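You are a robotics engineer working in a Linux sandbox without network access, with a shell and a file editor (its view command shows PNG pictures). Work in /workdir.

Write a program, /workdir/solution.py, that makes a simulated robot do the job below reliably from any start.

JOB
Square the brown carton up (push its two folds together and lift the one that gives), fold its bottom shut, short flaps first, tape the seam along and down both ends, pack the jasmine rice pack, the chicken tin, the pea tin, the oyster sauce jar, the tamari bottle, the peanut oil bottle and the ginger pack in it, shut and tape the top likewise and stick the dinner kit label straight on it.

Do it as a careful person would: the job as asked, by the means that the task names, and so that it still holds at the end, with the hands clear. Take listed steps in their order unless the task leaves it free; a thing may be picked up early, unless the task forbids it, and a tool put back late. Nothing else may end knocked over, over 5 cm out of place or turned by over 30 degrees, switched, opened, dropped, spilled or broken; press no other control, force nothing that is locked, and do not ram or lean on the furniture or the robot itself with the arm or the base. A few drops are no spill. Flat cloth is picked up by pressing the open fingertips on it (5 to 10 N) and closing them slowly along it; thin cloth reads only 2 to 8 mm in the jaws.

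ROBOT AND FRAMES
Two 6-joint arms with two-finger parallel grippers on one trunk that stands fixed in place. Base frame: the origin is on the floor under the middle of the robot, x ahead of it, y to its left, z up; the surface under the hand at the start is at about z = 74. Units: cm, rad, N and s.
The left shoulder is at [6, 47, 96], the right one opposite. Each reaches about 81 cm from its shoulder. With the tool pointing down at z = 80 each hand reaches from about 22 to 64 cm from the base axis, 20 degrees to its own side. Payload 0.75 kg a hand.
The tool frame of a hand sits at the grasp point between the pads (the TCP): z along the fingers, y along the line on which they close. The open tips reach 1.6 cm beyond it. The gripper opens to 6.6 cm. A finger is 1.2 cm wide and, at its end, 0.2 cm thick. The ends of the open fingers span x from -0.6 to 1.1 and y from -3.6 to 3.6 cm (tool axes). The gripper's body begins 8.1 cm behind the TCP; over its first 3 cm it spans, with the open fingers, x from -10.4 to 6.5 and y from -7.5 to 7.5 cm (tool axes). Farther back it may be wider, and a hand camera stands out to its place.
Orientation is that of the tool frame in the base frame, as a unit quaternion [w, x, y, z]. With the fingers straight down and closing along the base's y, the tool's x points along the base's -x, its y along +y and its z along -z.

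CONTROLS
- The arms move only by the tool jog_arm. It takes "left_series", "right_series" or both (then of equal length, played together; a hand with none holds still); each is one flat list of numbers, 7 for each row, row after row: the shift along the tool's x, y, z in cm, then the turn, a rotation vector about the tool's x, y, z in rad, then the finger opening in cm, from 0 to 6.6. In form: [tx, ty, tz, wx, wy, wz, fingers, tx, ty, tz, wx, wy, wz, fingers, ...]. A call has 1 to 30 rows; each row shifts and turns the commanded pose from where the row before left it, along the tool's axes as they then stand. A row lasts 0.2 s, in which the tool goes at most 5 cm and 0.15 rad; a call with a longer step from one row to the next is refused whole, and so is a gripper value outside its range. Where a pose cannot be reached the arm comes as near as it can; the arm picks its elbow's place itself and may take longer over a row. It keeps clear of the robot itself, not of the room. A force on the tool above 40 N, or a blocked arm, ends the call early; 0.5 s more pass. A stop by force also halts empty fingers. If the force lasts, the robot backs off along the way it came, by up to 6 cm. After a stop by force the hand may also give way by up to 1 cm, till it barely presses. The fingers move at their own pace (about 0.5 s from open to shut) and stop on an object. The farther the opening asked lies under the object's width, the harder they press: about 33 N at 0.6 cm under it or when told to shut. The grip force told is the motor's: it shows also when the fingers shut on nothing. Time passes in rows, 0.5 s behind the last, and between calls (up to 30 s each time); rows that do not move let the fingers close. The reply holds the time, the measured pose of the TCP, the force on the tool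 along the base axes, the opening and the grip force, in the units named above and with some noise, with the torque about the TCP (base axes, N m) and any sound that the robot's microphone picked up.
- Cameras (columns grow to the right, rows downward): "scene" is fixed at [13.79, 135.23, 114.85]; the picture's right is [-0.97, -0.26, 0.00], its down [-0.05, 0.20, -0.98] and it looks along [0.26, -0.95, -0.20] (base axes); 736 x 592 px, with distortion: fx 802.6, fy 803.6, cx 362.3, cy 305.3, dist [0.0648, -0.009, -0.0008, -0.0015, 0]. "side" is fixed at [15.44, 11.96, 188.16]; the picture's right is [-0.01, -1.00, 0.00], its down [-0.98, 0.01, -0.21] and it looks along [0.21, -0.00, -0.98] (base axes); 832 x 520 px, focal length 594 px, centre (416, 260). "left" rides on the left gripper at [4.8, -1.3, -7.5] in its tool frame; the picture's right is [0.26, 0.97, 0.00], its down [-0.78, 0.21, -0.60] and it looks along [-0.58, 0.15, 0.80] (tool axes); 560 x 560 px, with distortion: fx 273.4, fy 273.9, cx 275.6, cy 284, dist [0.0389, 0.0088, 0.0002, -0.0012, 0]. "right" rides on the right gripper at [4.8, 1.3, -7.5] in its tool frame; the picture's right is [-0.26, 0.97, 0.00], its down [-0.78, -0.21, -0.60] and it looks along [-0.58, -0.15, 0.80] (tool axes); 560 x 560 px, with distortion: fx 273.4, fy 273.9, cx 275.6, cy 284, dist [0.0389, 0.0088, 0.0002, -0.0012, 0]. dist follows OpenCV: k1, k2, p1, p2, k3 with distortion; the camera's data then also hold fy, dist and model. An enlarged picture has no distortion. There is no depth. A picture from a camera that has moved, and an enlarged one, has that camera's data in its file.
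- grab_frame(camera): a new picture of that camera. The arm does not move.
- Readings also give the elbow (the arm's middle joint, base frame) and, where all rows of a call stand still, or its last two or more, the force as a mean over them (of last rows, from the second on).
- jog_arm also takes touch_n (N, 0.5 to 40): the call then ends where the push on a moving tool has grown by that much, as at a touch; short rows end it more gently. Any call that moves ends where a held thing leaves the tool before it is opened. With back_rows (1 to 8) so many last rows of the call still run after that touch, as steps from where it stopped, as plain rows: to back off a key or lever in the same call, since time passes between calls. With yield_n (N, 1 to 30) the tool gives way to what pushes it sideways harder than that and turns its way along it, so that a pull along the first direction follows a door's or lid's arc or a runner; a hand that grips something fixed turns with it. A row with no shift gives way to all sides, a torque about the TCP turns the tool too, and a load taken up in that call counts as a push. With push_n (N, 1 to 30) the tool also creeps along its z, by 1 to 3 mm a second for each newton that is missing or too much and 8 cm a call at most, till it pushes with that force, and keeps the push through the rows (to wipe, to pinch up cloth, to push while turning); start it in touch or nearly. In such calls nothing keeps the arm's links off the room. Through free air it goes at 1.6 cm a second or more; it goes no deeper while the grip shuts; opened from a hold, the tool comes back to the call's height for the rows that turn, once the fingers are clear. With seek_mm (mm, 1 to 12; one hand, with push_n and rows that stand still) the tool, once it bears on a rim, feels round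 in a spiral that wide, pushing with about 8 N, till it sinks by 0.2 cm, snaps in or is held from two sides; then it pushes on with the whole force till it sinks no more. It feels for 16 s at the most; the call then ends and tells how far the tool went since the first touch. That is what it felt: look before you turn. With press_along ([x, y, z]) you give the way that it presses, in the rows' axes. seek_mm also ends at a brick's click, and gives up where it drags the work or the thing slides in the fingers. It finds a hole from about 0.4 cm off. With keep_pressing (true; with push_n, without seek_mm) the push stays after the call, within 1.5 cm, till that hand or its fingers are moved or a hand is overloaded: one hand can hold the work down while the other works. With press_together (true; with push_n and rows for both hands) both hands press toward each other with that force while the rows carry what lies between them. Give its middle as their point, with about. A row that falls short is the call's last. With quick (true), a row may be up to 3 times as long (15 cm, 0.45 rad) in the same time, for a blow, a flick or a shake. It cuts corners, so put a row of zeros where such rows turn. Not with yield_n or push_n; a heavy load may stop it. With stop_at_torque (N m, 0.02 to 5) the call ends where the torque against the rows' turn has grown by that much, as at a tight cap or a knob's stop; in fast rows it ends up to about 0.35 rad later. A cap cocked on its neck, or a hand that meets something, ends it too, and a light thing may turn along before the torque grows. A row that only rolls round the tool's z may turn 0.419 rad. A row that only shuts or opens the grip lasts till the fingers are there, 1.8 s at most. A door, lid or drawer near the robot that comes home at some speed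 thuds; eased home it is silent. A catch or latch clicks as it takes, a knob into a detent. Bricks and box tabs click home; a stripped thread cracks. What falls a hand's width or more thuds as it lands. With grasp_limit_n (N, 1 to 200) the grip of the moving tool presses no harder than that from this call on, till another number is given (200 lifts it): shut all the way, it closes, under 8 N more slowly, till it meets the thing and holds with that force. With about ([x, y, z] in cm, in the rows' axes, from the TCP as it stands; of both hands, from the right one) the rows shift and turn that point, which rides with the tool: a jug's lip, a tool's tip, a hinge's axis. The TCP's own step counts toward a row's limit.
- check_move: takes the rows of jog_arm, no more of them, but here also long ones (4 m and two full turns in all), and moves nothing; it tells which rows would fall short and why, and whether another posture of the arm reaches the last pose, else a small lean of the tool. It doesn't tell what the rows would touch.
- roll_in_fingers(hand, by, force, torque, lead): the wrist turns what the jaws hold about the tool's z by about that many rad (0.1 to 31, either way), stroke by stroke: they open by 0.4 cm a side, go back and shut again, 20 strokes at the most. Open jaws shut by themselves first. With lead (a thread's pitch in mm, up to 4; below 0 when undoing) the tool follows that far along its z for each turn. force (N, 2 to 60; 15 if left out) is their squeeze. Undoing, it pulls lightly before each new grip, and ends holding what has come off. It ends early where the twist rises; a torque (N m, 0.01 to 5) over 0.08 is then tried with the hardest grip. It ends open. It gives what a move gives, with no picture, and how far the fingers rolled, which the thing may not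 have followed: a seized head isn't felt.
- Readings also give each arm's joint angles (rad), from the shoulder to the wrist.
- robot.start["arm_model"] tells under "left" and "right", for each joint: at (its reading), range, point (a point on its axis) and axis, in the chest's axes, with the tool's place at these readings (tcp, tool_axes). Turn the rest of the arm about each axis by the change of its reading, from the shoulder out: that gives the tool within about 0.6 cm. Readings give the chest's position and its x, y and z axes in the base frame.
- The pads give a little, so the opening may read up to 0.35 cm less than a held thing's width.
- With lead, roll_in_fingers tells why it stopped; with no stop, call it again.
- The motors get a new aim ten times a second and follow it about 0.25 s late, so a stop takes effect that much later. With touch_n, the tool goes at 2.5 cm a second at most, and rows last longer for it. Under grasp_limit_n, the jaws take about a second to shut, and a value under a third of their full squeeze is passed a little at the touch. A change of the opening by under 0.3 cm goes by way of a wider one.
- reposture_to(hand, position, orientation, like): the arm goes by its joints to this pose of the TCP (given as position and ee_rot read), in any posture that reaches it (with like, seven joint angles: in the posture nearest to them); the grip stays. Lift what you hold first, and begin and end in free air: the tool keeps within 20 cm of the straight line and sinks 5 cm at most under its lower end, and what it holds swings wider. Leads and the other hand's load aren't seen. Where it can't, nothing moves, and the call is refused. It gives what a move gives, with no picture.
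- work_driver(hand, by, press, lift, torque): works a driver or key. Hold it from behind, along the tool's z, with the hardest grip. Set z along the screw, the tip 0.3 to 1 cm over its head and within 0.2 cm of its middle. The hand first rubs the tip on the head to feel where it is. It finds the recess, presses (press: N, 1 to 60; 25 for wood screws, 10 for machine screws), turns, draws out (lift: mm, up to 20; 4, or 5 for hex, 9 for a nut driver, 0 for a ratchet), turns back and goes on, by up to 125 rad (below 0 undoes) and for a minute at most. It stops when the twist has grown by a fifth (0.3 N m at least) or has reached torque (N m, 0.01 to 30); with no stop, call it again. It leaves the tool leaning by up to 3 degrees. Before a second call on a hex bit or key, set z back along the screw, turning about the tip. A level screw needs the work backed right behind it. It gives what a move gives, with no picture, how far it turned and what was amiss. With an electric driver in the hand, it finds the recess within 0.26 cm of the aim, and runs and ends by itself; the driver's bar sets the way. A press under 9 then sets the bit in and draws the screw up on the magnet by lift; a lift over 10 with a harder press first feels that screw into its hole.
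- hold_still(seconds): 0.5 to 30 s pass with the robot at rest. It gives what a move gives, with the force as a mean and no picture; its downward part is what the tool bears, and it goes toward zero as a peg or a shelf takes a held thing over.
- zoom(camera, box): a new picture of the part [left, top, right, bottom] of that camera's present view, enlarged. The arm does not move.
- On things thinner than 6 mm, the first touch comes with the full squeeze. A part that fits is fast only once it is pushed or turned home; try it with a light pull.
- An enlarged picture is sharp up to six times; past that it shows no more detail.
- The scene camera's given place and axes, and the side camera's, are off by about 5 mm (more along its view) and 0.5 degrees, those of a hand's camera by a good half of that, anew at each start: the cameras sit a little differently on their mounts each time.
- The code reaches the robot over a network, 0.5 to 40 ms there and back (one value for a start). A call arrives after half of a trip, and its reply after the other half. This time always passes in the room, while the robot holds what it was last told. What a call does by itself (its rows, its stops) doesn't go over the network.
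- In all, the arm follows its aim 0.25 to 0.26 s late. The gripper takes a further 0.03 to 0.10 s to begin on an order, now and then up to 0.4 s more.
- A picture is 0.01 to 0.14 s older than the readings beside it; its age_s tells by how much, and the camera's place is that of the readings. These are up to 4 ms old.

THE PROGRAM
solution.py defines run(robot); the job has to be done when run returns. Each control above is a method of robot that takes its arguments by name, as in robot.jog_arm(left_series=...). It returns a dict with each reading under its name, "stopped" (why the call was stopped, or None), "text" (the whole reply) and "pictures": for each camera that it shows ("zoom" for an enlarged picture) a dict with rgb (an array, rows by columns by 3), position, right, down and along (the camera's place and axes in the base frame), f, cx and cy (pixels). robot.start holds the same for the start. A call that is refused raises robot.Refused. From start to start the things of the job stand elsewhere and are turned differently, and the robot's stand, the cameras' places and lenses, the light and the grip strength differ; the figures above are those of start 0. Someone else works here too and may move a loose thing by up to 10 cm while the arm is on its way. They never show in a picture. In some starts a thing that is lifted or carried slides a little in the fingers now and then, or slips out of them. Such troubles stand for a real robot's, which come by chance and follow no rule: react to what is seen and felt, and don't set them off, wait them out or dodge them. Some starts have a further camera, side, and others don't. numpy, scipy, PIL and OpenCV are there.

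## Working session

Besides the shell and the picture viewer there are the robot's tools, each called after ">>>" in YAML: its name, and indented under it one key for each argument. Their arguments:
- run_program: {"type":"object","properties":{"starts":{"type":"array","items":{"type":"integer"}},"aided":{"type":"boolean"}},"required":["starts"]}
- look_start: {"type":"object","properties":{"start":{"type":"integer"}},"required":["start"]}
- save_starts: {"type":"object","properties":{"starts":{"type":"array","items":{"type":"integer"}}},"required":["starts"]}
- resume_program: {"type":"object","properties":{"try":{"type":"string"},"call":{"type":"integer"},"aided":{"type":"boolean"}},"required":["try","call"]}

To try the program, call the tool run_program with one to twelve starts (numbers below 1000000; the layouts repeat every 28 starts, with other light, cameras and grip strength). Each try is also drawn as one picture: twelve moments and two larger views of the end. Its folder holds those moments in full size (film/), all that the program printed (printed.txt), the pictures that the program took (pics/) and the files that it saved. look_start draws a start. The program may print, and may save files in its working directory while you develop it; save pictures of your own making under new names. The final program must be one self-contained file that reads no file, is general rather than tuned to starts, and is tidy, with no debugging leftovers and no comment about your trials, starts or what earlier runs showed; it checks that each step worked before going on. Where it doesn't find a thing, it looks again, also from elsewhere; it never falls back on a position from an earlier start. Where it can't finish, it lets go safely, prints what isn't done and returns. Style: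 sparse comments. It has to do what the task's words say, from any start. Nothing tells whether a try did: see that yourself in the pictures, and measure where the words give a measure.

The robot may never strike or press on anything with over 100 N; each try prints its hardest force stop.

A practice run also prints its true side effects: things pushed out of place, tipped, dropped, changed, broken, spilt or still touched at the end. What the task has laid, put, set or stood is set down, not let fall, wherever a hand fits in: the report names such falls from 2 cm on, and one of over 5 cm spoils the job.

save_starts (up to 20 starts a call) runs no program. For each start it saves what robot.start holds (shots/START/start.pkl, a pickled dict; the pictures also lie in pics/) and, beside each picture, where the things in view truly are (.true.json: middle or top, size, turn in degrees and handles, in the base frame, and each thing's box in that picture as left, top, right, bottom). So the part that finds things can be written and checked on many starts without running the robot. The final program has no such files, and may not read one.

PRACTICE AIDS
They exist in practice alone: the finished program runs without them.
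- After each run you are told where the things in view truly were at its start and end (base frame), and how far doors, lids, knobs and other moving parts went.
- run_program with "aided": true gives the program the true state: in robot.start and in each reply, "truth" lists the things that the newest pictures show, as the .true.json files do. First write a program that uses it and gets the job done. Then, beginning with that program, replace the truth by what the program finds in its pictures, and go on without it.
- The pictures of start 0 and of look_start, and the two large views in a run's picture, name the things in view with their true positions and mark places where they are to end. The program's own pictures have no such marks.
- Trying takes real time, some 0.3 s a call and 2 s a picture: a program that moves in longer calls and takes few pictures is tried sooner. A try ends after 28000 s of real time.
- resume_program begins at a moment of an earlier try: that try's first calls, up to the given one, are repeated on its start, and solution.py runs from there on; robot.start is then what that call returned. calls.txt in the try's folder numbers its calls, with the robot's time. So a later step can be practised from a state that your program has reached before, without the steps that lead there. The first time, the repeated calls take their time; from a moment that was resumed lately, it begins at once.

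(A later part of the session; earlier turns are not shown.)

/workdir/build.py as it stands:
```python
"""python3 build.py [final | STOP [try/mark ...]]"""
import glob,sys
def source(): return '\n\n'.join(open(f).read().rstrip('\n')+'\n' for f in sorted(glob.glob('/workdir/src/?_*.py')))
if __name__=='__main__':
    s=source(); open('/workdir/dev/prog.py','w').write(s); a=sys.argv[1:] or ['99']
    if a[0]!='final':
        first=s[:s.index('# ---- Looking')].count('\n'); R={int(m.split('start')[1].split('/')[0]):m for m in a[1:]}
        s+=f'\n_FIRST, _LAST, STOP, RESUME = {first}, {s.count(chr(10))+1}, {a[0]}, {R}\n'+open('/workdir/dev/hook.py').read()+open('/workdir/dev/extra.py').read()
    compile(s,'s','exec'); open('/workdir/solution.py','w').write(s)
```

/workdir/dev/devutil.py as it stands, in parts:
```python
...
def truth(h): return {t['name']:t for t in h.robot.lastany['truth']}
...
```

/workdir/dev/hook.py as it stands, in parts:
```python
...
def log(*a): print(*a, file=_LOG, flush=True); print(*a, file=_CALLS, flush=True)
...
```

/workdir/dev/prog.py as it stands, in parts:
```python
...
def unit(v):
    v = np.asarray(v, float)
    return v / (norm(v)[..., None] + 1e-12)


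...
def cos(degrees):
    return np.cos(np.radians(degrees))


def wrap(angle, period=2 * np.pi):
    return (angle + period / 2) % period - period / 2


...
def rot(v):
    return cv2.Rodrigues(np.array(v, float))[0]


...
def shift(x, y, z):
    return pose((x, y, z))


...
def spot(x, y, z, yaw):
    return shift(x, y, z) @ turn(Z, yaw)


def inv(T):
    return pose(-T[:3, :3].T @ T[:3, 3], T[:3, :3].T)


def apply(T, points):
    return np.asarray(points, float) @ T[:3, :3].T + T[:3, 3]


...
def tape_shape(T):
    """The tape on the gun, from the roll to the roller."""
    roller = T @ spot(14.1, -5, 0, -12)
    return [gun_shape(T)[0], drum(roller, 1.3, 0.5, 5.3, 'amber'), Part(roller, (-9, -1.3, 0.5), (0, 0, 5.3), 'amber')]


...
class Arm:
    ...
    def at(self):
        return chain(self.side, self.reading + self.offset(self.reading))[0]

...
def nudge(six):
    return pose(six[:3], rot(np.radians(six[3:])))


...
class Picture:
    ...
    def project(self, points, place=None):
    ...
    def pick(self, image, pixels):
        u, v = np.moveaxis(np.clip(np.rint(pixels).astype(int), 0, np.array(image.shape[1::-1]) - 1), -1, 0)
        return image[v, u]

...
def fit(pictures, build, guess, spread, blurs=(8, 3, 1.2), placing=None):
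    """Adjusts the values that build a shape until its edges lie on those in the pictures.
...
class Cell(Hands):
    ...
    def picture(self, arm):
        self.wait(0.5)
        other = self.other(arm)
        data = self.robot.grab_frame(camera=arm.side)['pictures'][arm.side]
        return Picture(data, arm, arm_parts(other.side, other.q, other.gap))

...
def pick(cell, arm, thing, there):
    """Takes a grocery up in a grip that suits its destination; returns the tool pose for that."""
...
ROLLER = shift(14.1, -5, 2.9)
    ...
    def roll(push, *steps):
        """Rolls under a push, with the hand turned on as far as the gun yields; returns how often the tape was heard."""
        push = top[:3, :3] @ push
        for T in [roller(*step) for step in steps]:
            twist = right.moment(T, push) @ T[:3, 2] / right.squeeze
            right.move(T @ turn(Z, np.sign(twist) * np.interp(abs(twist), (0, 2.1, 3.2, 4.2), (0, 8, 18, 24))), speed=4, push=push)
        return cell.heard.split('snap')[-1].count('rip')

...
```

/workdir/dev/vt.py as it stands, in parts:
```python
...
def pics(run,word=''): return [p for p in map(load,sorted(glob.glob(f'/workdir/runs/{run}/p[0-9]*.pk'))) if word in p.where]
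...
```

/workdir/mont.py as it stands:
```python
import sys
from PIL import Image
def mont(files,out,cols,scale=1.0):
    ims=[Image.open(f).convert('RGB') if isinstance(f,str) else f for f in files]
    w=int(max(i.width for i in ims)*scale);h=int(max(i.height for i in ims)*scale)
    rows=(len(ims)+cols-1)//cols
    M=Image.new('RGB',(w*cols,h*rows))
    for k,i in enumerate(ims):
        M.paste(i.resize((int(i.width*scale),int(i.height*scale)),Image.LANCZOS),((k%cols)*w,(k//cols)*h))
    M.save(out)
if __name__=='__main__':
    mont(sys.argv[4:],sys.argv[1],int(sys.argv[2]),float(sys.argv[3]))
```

View /workdir/v/a.jpg

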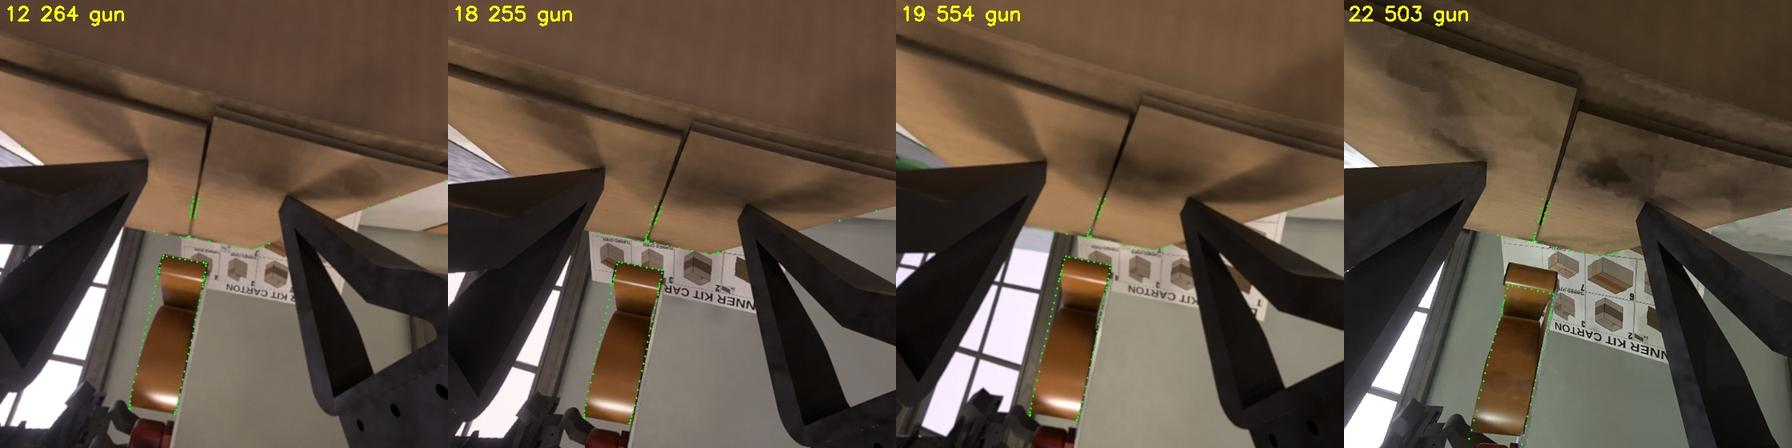

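```bash
cd /workdir; python3 mont.py v/a.jpg 2 1.0 runs/073_start18/v_*fail.jpg $(ls runs/073_start18/film/* | tail -2) runs/073_start23/v_*peeled.jpg; grep -h '  gun' runs/07[0-3]*/log.txt | sed -E 's/.*sup ([0-9.]+) +R\(([^)]*)\)T\(([^)]*)\).*/\1,\2,\3/' | awk -F, 'NF==7{printf "%.2f:(%.1f,%.1f,%.1f) ", $1,$5-$2,$6-$3,$7-$4}'
```

```text
0.85:(0.1,0.4,-0.1) 0.83:(-0.2,0.1,-0.1) 0.82:(0.2,0.3,-0.1) 0.61:(0.3,0.0,-0.1) 0.52:(0.5,0.3,0.0) 0.57:(0.5,0.1,-0.2) 0.80:(0.0,0.5,-0.1) 0.81:(-0.1,0.5,0.0) 0.78:(0.5,0.2,1.0) 0.77:(-0.2,0.1,-0.1) 0.76:(-0.3,0.1,-0.1) 0.73:(0.7,0.3,2.1) 0.87:(0.3,0.3,-0.1) 0.86:(-0.1,0.2,-0.2) 0.87:(0.0,0.1,0.0) 0.81:(-0.1,0.1,-0.1) 0.81:(0.2,0.4,0.0) 0.78:(0.0,0.4,-0.1) 0.80:(0.1,0.8,0.0) 0.83:(0.2,0.6,0.0) 0.78:(-0.2,1.1,-0.1) 0.79:(-0.1,0.9,0.0) 0.83:(0.2,0.2,-0.1) 0.82:(-0.3,0.4,-0.1) 0.76:(-0.1,0.9,-0.1) 0.72:(-0.5,0.7,0.0) 0.72:(0.1,0.7,-0.2) 0.77:(-0.3,0.7,-0.1) 0.66:(0.1,0.7,0.0) 0.68:(-0.7,0.8,0.0) 0.79:(-0.5,0.6,0.0) 0.76:(-0.6,0.8,0.0) 0.76:(0.1,0.7,-0.2) 0.75:(0.0,0.4,-0.1) 0.74:(0.1,0.0,-0.1) 0.75:(0.0,0.1,-0.2) 0.77:(0.2,0.2,-0.1) 0.75:(-1.0,0.0,-2.3) 0.81:(0.5,0.2,-0.2) 0.79:(0.3,0.5,-0.2) 0.76:(0.1,0.2,-0.1) 0.66:(-0.4,0.0,-0.1) 0.00:(-1.3,2.3,11.3) 0.00:(-2.8,0.6,10.9) 0.57:(0.5,0.2,-0.1) 0.51:(0.5,-0.1,-0.1) 
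```

View /workdir/v/a.jpg

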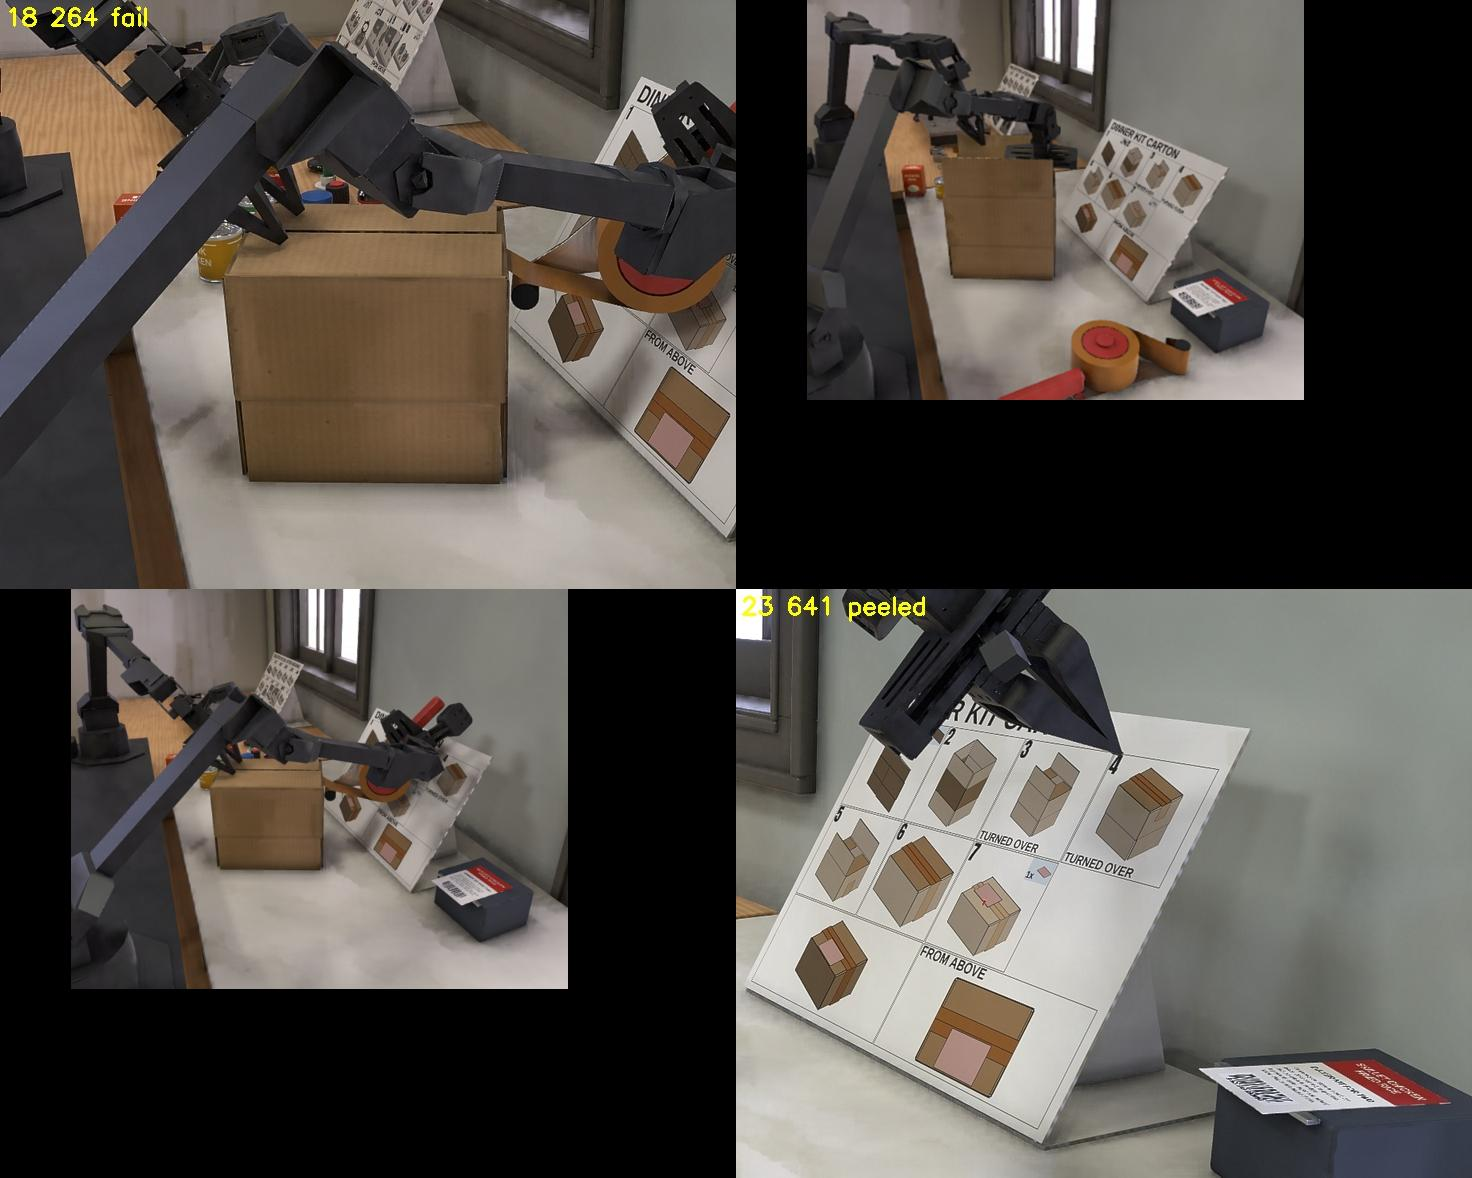

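```bash
cd /workdir/dev; cat > t11.py <<'EOF'
from vt import *
def seam(picture, top):
    """offset and slope of the dark seam"""
    xs, ys = np.arange(-9, 10.1, 0.5), np.arange(-2.5, 2.5, 0.04)
    grid = apply(top, [[(x, y, 0.1) for y in ys] for x in xs])
    pixels = picture.project(grid)
    light = np.log(cv2.remap(picture.rgb[..., 0].astype(np.float32) + 5, pixels.astype(np.float32), None, cv2.INTER_LINEAR))
    dark = np.minimum(np.roll(light, 8, 1), np.roll(light, -8, 1)) - light
    dark = np.clip(dark, 0, 0.4) * picture.pick(picture.clear, pixels)
    ends = list(itertools.product(range(len(ys)), repeat=2))
    lines = np.rint(np.linspace(*np.array(ends).T, len(xs))).astype(int)
    score = np.take_along_axis(dark, lines, 1).mean(0)
    return ys[list(ends[score.argmax()])], score.max()
def truthT(p,G,c):
    t, b = p.truth.get('red tape gun'), p.truth.get('brown carton')
    if not t or not b: return None,None
    u, v = unit(apply(G, (0, 0, 2.9)) - apply(G, (-9.35, -1.7, 2.9))), unit(np.array(t['centre']) - t['handles'][0]); Q = rot(np.cross(u, v)) @ G[:3, :3]
    yaw = c.yaw + wrap(b['yaw'] - c.yaw, 180); side = np.sign(apply(inv(c.frame), b['centre'])[1]); T = spot(*b['centre'], yaw) @ shift(-8 * side * cos(c.corner), -8.16 * side, 5.6)
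    return apply(inv(T), t['centre'] + Q @ (14.1, -5, 0)), T
if __name__=='__main__':
 for d in sorted(glob.glob('/workdir/runs/07[23]*')):
  for p in pics(d.split('/')[-1],'gauge_gun')[1::2]:
    c=p.arm.hands; a=c.right; p.hiding=[]; top=c.carton.top
    fits=[fit([p],lambda v:tape_shape(a.at@nudge(v)@a.hold),s*np.eye(6)[0],(.7,.7,.7,3,5,4),(24,12,6,3,1.5)) for s in (-2,0,2)]
    v,sup,_=max(fits,key=lambda r:r[1]); G=a.at@nudge(v)@a.hold; r=apply(inv(top),(G@ROLLER)[:3,3])
    e,sc=seam(p,top); T,TT=truthT(p,G,c.carton)
    if T is None: continue
    print(d[-11:],p.n,'seam',e,'%.2f'%sc,'r',r,[round(float(f[1]),2) for f in fits],'rel %.2f T %.2f diff %.2f'%(r[1]-e[1],T[1],T[1]-r[1]+e[1]),'true far end y %.2f'%apply(inv(top)@TT,(10,0,0))[1])
EOF
python3 t11.py
```

```text
072_start16 267 seam [-0.1  -0.14] 0.39 r [9.17 0.34 4.18] [0.55, 0.8, 0.8] rel 0.48 T 0.61 diff 0.12 true far end y 0.17
072_start16 543 seam [ 0.1  -0.02] 0.31 r [9.08 0.6  3.79] [0.55, 0.75, 0.69] rel 0.62 T 0.83 diff 0.21 true far end y 0.36
072_start20 274 seam [ 0.02 -0.14] 0.29 r [9.02 0.34 4.8 ] [0.48, 0.7, 0.68] rel 0.48 T 0.84 diff 0.37 true far end y 0.28
/072_start7 279 seam [0.02 0.1 ] 0.36 r [8.66 0.3  4.12] [0.58, 0.74, 0.76] rel 0.20 T 0.69 diff 0.49 true far end y 0.25
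/072_start7 524 seam [0.3  0.38] 0.36 r [8.67 0.96 4.37] [0.55, 0.69, 0.72] rel 0.58 T 1.29 diff 0.71 true far end y 0.44
/072_start8 251 seam [-0.06 -0.02] 0.35 r [9.17 0.55 4.6 ] [0.56, 0.73, 0.71] rel 0.57 T 0.85 diff 0.29 true far end y 0.41
/072_start8 492 seam [ 0.02 -0.06] 0.33 r [9.2  0.57 4.59] [0.56, 0.7, 0.63] rel 0.63 T 1.28 diff 0.65 true far end y 0.36
073_start12 264 seam [-0.1  -0.14] 0.31 r [ 9.43 -0.07  3.88] [0.54, 0.68, 0.67] rel 0.07 T 0.90 diff 0.83 true far end y -0.87
073_start17 241 seam [-0.1 -0.1] 0.37 r [ 9.55 -0.22  4.07] [0.44, 0.56, 0.57] rel -0.12 T 0.79 diff 0.91 true far end y -0.23
073_start18 255 seam [ 0.02 -0.06] 0.35 r [ 8.67 -0.3   4.36] [0.54, 0.66, 0.67] rel -0.24 T 0.68 diff 0.92 true far end y 0.11
073_start19 554 seam [-0.14 -0.3 ] 0.32 r [8.76 0.04 4.05] [0.5, 0.64, 0.62] rel 0.34 T 0.91 diff 0.58 true far end y -0.67
073_start22 267 seam [0.06 0.1 ] 0.34 r [8.95 0.02 4.39] [0.54, 0.65, 0.6] rel -0.08 T 0.03 diff 0.10 true far end y 0.14
073_start22 503 seam [0.14 0.26] 0.33 r [9.14 0.6  4.02] [0.7, 0.7, 0.7] rel 0.34 T 0.66 diff 0.31 true far end y 0.09
073_start23 282 seam [0.14 0.38] 0.33 r [8.78 0.39 4.36] [0.55, 0.69, 0.67] rel 0.01 T 0.46 diff 0.45 true far end y 0.11
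073_start23 347 seam [-2.5  -2.38] 0.03 r [8.95 0.56 4.5 ] [0.62, 0.72, 0.69] rel 2.94 T 0.42 diff -2.52 true far end y 0.45
073_start26 239 seam [0.06 0.14] 0.32 r [8.44 0.54 4.37] [0.26, 0.34, 0.26] rel 0.40 T 0.39 diff -0.00 true far end y -0.39
```

```bash
cd /workdir; ls; wc -l src/*.py
```

```text
build.py
data
dev
ed.py
mont.py
mv.sh
pics
rep.sh
runs
shots
show.sh
solution.py
src
src_072
start0
summ.py
tm.sh
v
  174 src/a_kin.py
  215 src/b_shapes.py
  267 src/c_motion.py
  241 src/d_vision.py
  184 src/e_cell.py
  129 src/f_groceries.py
  339 src/g_carton.py
  221 src/h_tape.py
   71 src/i_run.py
 1841 total
```

```bash
cd /workdir; cat src/h_tape.py
```

```text
# ---- Tape and label ----

GUN_GRASP = pose((-3.3, -1.7, 2.3), aim(-Z, X))
ROLLER = shift(14.1, -5, 2.9)


def approach(cell, arm, thing, way):
    """Brings a hand to the head of a way that depends on a thing's frame, and sees that the thing is still there."""
    for _ in range(4):
        arm.grip = OPEN
        arm.reach(*way(thing.frame))
        if cell.sight(thing, arm) < 2:
            arm.reach(*way(thing.frame))
            return way(thing.frame)
    raise Trouble(f'the {thing.name} does not stay in its place')


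def gun_way(frame):
    """The way down to the gun's handle, and up by way of the gun's edge, where its weight cannot twist it."""
    edge = frame @ shift(14.1, -6.25, 0.3)
    yaw = min(0, bearing(edge[:3, 3] - SHOULDER['right']) - bearing(frame[:3, 0]) - 25)
    way = [frame @ shift(x, -z / 6, z) @ GUN_GRASP @ turn(X, 11 + z / 2) for x, z in ((3, 20), (-1.2, 5), (-1.2, 0), (0, 0))]
    way += [edge @ shift(0, 0, 30 * max(0, t - 0.75)) @ turn(Z, yaw * t * t) @ turn(X, 90 * t) @ shift(0, 1.25, 0)
            @ turn(Z, -40 * t * t) @ shift(-14.1, 5, -0.3) @ GUN_GRASP for t in np.linspace(0.125, 1, 8)]
    return way + [shift(0, 0, 17) @ way[-1]]


def gauge_gun(cell):
    """Measures where the roller is over the seam, as the left hand sees it."""
    def scene(v):
        return cell.carton.parts() + tape_shape(arm.at @ nudge(v[:6]) @ arm.hold)

    arm, picture = cell.right, cell.picture(cell.left)
    picture.hiding, place = [], picture.place
    fits = [fit([picture], scene, slid * np.eye(12)[0], (0.7, 0.7, 0.7, 3, 5, 4, 0.5, 0.5, 0.5, 2, 2, 2), (24, 12, 6, 3, 1.5),
                lambda _, v: place @ nudge(v[6:])) for slid in (-3, -1.5, 0, 1.5, 3)]
    values, support, _ = max(fits, key=lambda result: result[1])
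    require(support > 0.4, 'the roller of the tape gun is not to be seen')
    arm.hold = nudge(values[:6]) @ arm.hold
    arm.point = (arm.hold @ ROLLER)[:3, 3]


def take_gun(cell):
    arm, gun = cell.right, cell.gun
    way = approach(cell, arm, gun, gun_way)
    cell.gun_rest = gun.frame if cell.gun_rest is None or apart(cell.gun_rest, gun.frame)[0] > 4 else cell.gun_rest
    arm.grip = 4.5
    arm.move(*way[1:3], speed=12)
    arm.correct()
    arm.grip = 3.2
    arm.move(way[3], speed=3)
    arm.clasp(2.2, gun.name)
    gun.frame = arm.goal @ inv(GUN_GRASP)
    arm.carry(gun, 2)
    arm.move(*way[4:-1], speed=8)
    arm.weight = 3.2
    arm.move(way[-1])


def return_gun(cell):
    arm = cell.right
    way = gun_way(cell.gun_rest)[::-1]
    arm.reach(*way)
    arm.move(way[1])
    arm.weight = 2
    arm.move(*way[2:-4], speed=8)
    arm.carry()
    cell.gun.frame = cell.gun_rest
    arm.grip = 4.5
    arm.move(way[-3], speed=2)
    arm.move(*way[-2:])


def run_gun(cell, mending):
    """Rolls the tape up the far wall, along the seam and down the near wall, while the left hand steadies the carton."""
    def roller(x, z, angle):
        return top @ pose((x, 0, z), np.column_stack([-Z, X, -Y])) @ turn(Z, angle) @ inv(right.hold @ ROLLER)

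    def near(x, z):
        steepest = np.interp(right.squeeze, (21, 30), (78, 68))
        return x, z, next((a for a in np.arange(steepest, 54, -2) if roller(x, z, a)[2, 3] > 93.2), 54)

    def swing(*steps, speed=8):
        right.move(*[roller(*step) for step in steps], speed=speed)

    def roll(push, *steps):
        """Rolls under a push, with the hand turned on as far as the gun yields; returns how often the tape was heard."""
        push = top[:3, :3] @ push
        for T in [roller(*step) for step in steps]:
            twist = right.moment(T, push) @ T[:3, 2] / right.squeeze
            right.move(T @ turn(Z, np.sign(twist) * np.interp(abs(twist), (0, 2.1, 3.2, 4.2), (0, 8, 18, 24))), speed=4, push=push)
        return cell.heard.split('snap')[-1].count('rip')

    left, right = cell.arms
    cell.measure(right, 3, 1)
    top = cell.carton.top
    take_gun(cell)
    for speed in (15, 6):
        swing((9, 4, 0), speed=speed)
        gauge_gun(cell)
    far = next((a for a in range(-46, 0, 3) if stretch('right', roller(14, 3, a)) < 59), 0)
    swing((14, 3, far))
    cell.heard = ''
    for force in (6, 7.5, 9):
        swing((14, 0, far), (14, -4, far), (12.8, -4, far))
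        if roll(-force * X, *[(12.3, z, far) for z in (-4, -1.4, 1.2)]) > 1:
            break
    swing((12.4, 2.8, far), (10, 3.2, -6), (10.1, 2.4, -6), speed=4)
    right.correct()
    cell.heard = ''
    require(roll(-8 * Z, (10.1, 1.3, -6), (5, 1.3, -6), (-1, 1.3, 0)) > 1 or mending, 'the tape does not stick')
    left.move(shift(0, 0, 3) @ left.goal, shift(-1, 14, 6) @ left.goal)
    steady = top @ tip((4, 5.5, 0.4), lean(45, 0.5 * X - Y), Y - 0.5 * X)
    roll(-8 * Z, (-5, 1.2, 5))
    left.reach(shift(2, 5, 3) @ steady, steady)
    left.move(shift(0, 0, 3) @ steady, steady, speed=7)
    left.move(steady, push=-8 * Z)
    roll(-8 * Z, (-9.6, 1.2, 5))
    roll(1.5 * X - 2 * Z, (-12, 1.1, 10))
    swing((-13.5, 0.8, 10), speed=4)
    for force in (6, 7.5, 9):
        swing(near(-14.2, -0.3), near(-13, -1.1), speed=5)
        right.correct()
        cell.heard = ''
        if roll(force * X, *[near(-12.3, z) for z in (-1.1, -3, -4.8)]):
            break
    swing((-14, -5, 52), (-16, -5, 30), (-17, -5, 15), (-18, 5, 15), speed=6)
    return_gun(cell)
    left.move(shift(0, 0, 3) @ left.goal, shift(0, 10, 6) @ left.goal)
    left.park()


def tape_shares(cell):
    """How much of the seam and of each end shows tape, which is deeper in colour than the card or else glares."""
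    cell.measure(cell.right, 2, 1)
    top, shares = cell.carton.top, []
    strips = [[(x, 0, 0.3) for x in range(-10, 11)]] + [[(11.4 * s, 0, -z) for z in np.arange(0.8, 5, 0.5)] for s in (1, -1)]
    for strip, arm, facing in zip(strips, (cell.right, cell.right, cell.left), (Z, top[:3, 0], -top[:3, 0])):
        lines = apply(top, [np.array(strip) + y * Y for y in (-1.2, 1.2, -4.5, 4.5)])
        picture = cell.look(arm, np.vstack(lines), (24, 32), facing=facing)
        pixels = picture.project(lines)
        _, depth, light = np.moveaxis(picture.hsv(picture.pick(cv2.blur(picture.rgb, (3, 3)), pixels)), -1, 0)
        covered = (depth[:2].max(0) > depth[2:].mean(0) + 0.07) | (light[:2].max(0) > 1.12 * light[2:].max(0))
        seen = picture.pick(picture.clear, pixels).all(0)
        shares.append(covered[seen].sum() / max(1, seen.sum()))
    return shares


def tape(cell):
    for mending in range(3):
        if mending:
            cell.right.park()
            straddle_seam(cell)
        run_gun(cell, mending)
        seam, *ends = tape_shares(cell)
        if seam > 0.8 and min(ends) > 0.6:
            return
    require(seam > 0.6, 'the seam is not taped')
    print('Not done: the tape does not reach well down both ends.')


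PEELING = ((-9.7, 16.5), (-8.7, 10.5), (-7.9, 7.2), (-3.4, 6.8), (-3.6, 8.5), (-5.7, 12.5), (-11.7, 21.5), (-12.7, 26.5))
LAYING = ((-5, 15), (-2, 8.5), (-1.7, 6.5), (-3.2, 4), (-3.8, 1.5), (-3.9, 0.6), (-3.6, 1), (-8, 1), (-11, 5))


def label_way(frame, steps, tilt, skew, side):
    return [frame @ tip((x, 0, z), lean(tilt, X) + skew * Y, side * Y) for x, z in steps]


def peel_label(cell, middle):
    """Takes the label off its feeder by the free end; returns the way to lay it round a middle."""
    def freedom(grip):
        ways = label_way(cell.feeder.frame, PEELING, 50, *grip), label_way(middle, LAYING, 55, *grip)
        bends = [q[4] for way in ways for T in way for q in postures(arm.side, T)[:1]]
        return min(0.17, *bends, *[arm.entry(way)[0] for way in ways])

    arm = cell.right
    grip = max(itertools.product((0, 0.25), (-1, 1)), key=freedom)
    way = approach(cell, arm, cell.feeder, lambda frame: label_way(frame, PEELING, 50, *grip))
    arm.grip = 3.6
    arm.move(*way[1:3])
    arm.correct()
    arm.move(way[3], speed=4)
    arm.move(way[4], speed=3)
    arm.fingers(0)
    arm.move(*way[5:], speed=5)
    return label_way(middle, LAYING, 55, *grip)


def label(cell):
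    def pressing(x, z):
        return middle @ tip((x, 0, z), lean(40, 0.3 * X - Y), -X)

    def press(x):
        left.move(pressing(x, 2), pressing(x, 0.5), speed=8)
        left.move(pressing(x, 0), speed=2, push=-6 * Z)

    left, right = cell.arms
    middle = cell.carton.top @ shift(0, -4, 0.1)
    left.park()
    way = peel_label(cell, middle)
    right.reach(*way)
    right.move(way[1])
    right.correct()
    right.move(*way[2:5], speed=4)
    left.grip = 0
    left.reach(shift(0, 4, 0) @ pressing(3, 7), pressing(3, 0))
    press(3)
    right.move(way[5], speed=3)
    right.grip = 1.2
    right.move(way[6], speed=2)
    right.move(*way[7:], speed=3)
    right.park()
    left.move(pressing(3, 2), speed=6)
    for x in (0, -2.5, -5, 5):
        press(x)
        left.move(pressing(x, 2), speed=6)
    picture = cell.look(left, apply(middle, [(x, y, 0) for x in (-7, 7) for y in (-5, 5)]), (24, 30))
    frame, support = max((refine([picture], label_shape, middle @ shift(x, 0, 0), (24, 12, 5, 2)) for x in (-3, 0, 3)), key=lambda r: r[1])
    left.park()
    require(support > 0.3 and apart(frame, middle)[1] < 0.17, 'the label does not lie straight on the carton')
```

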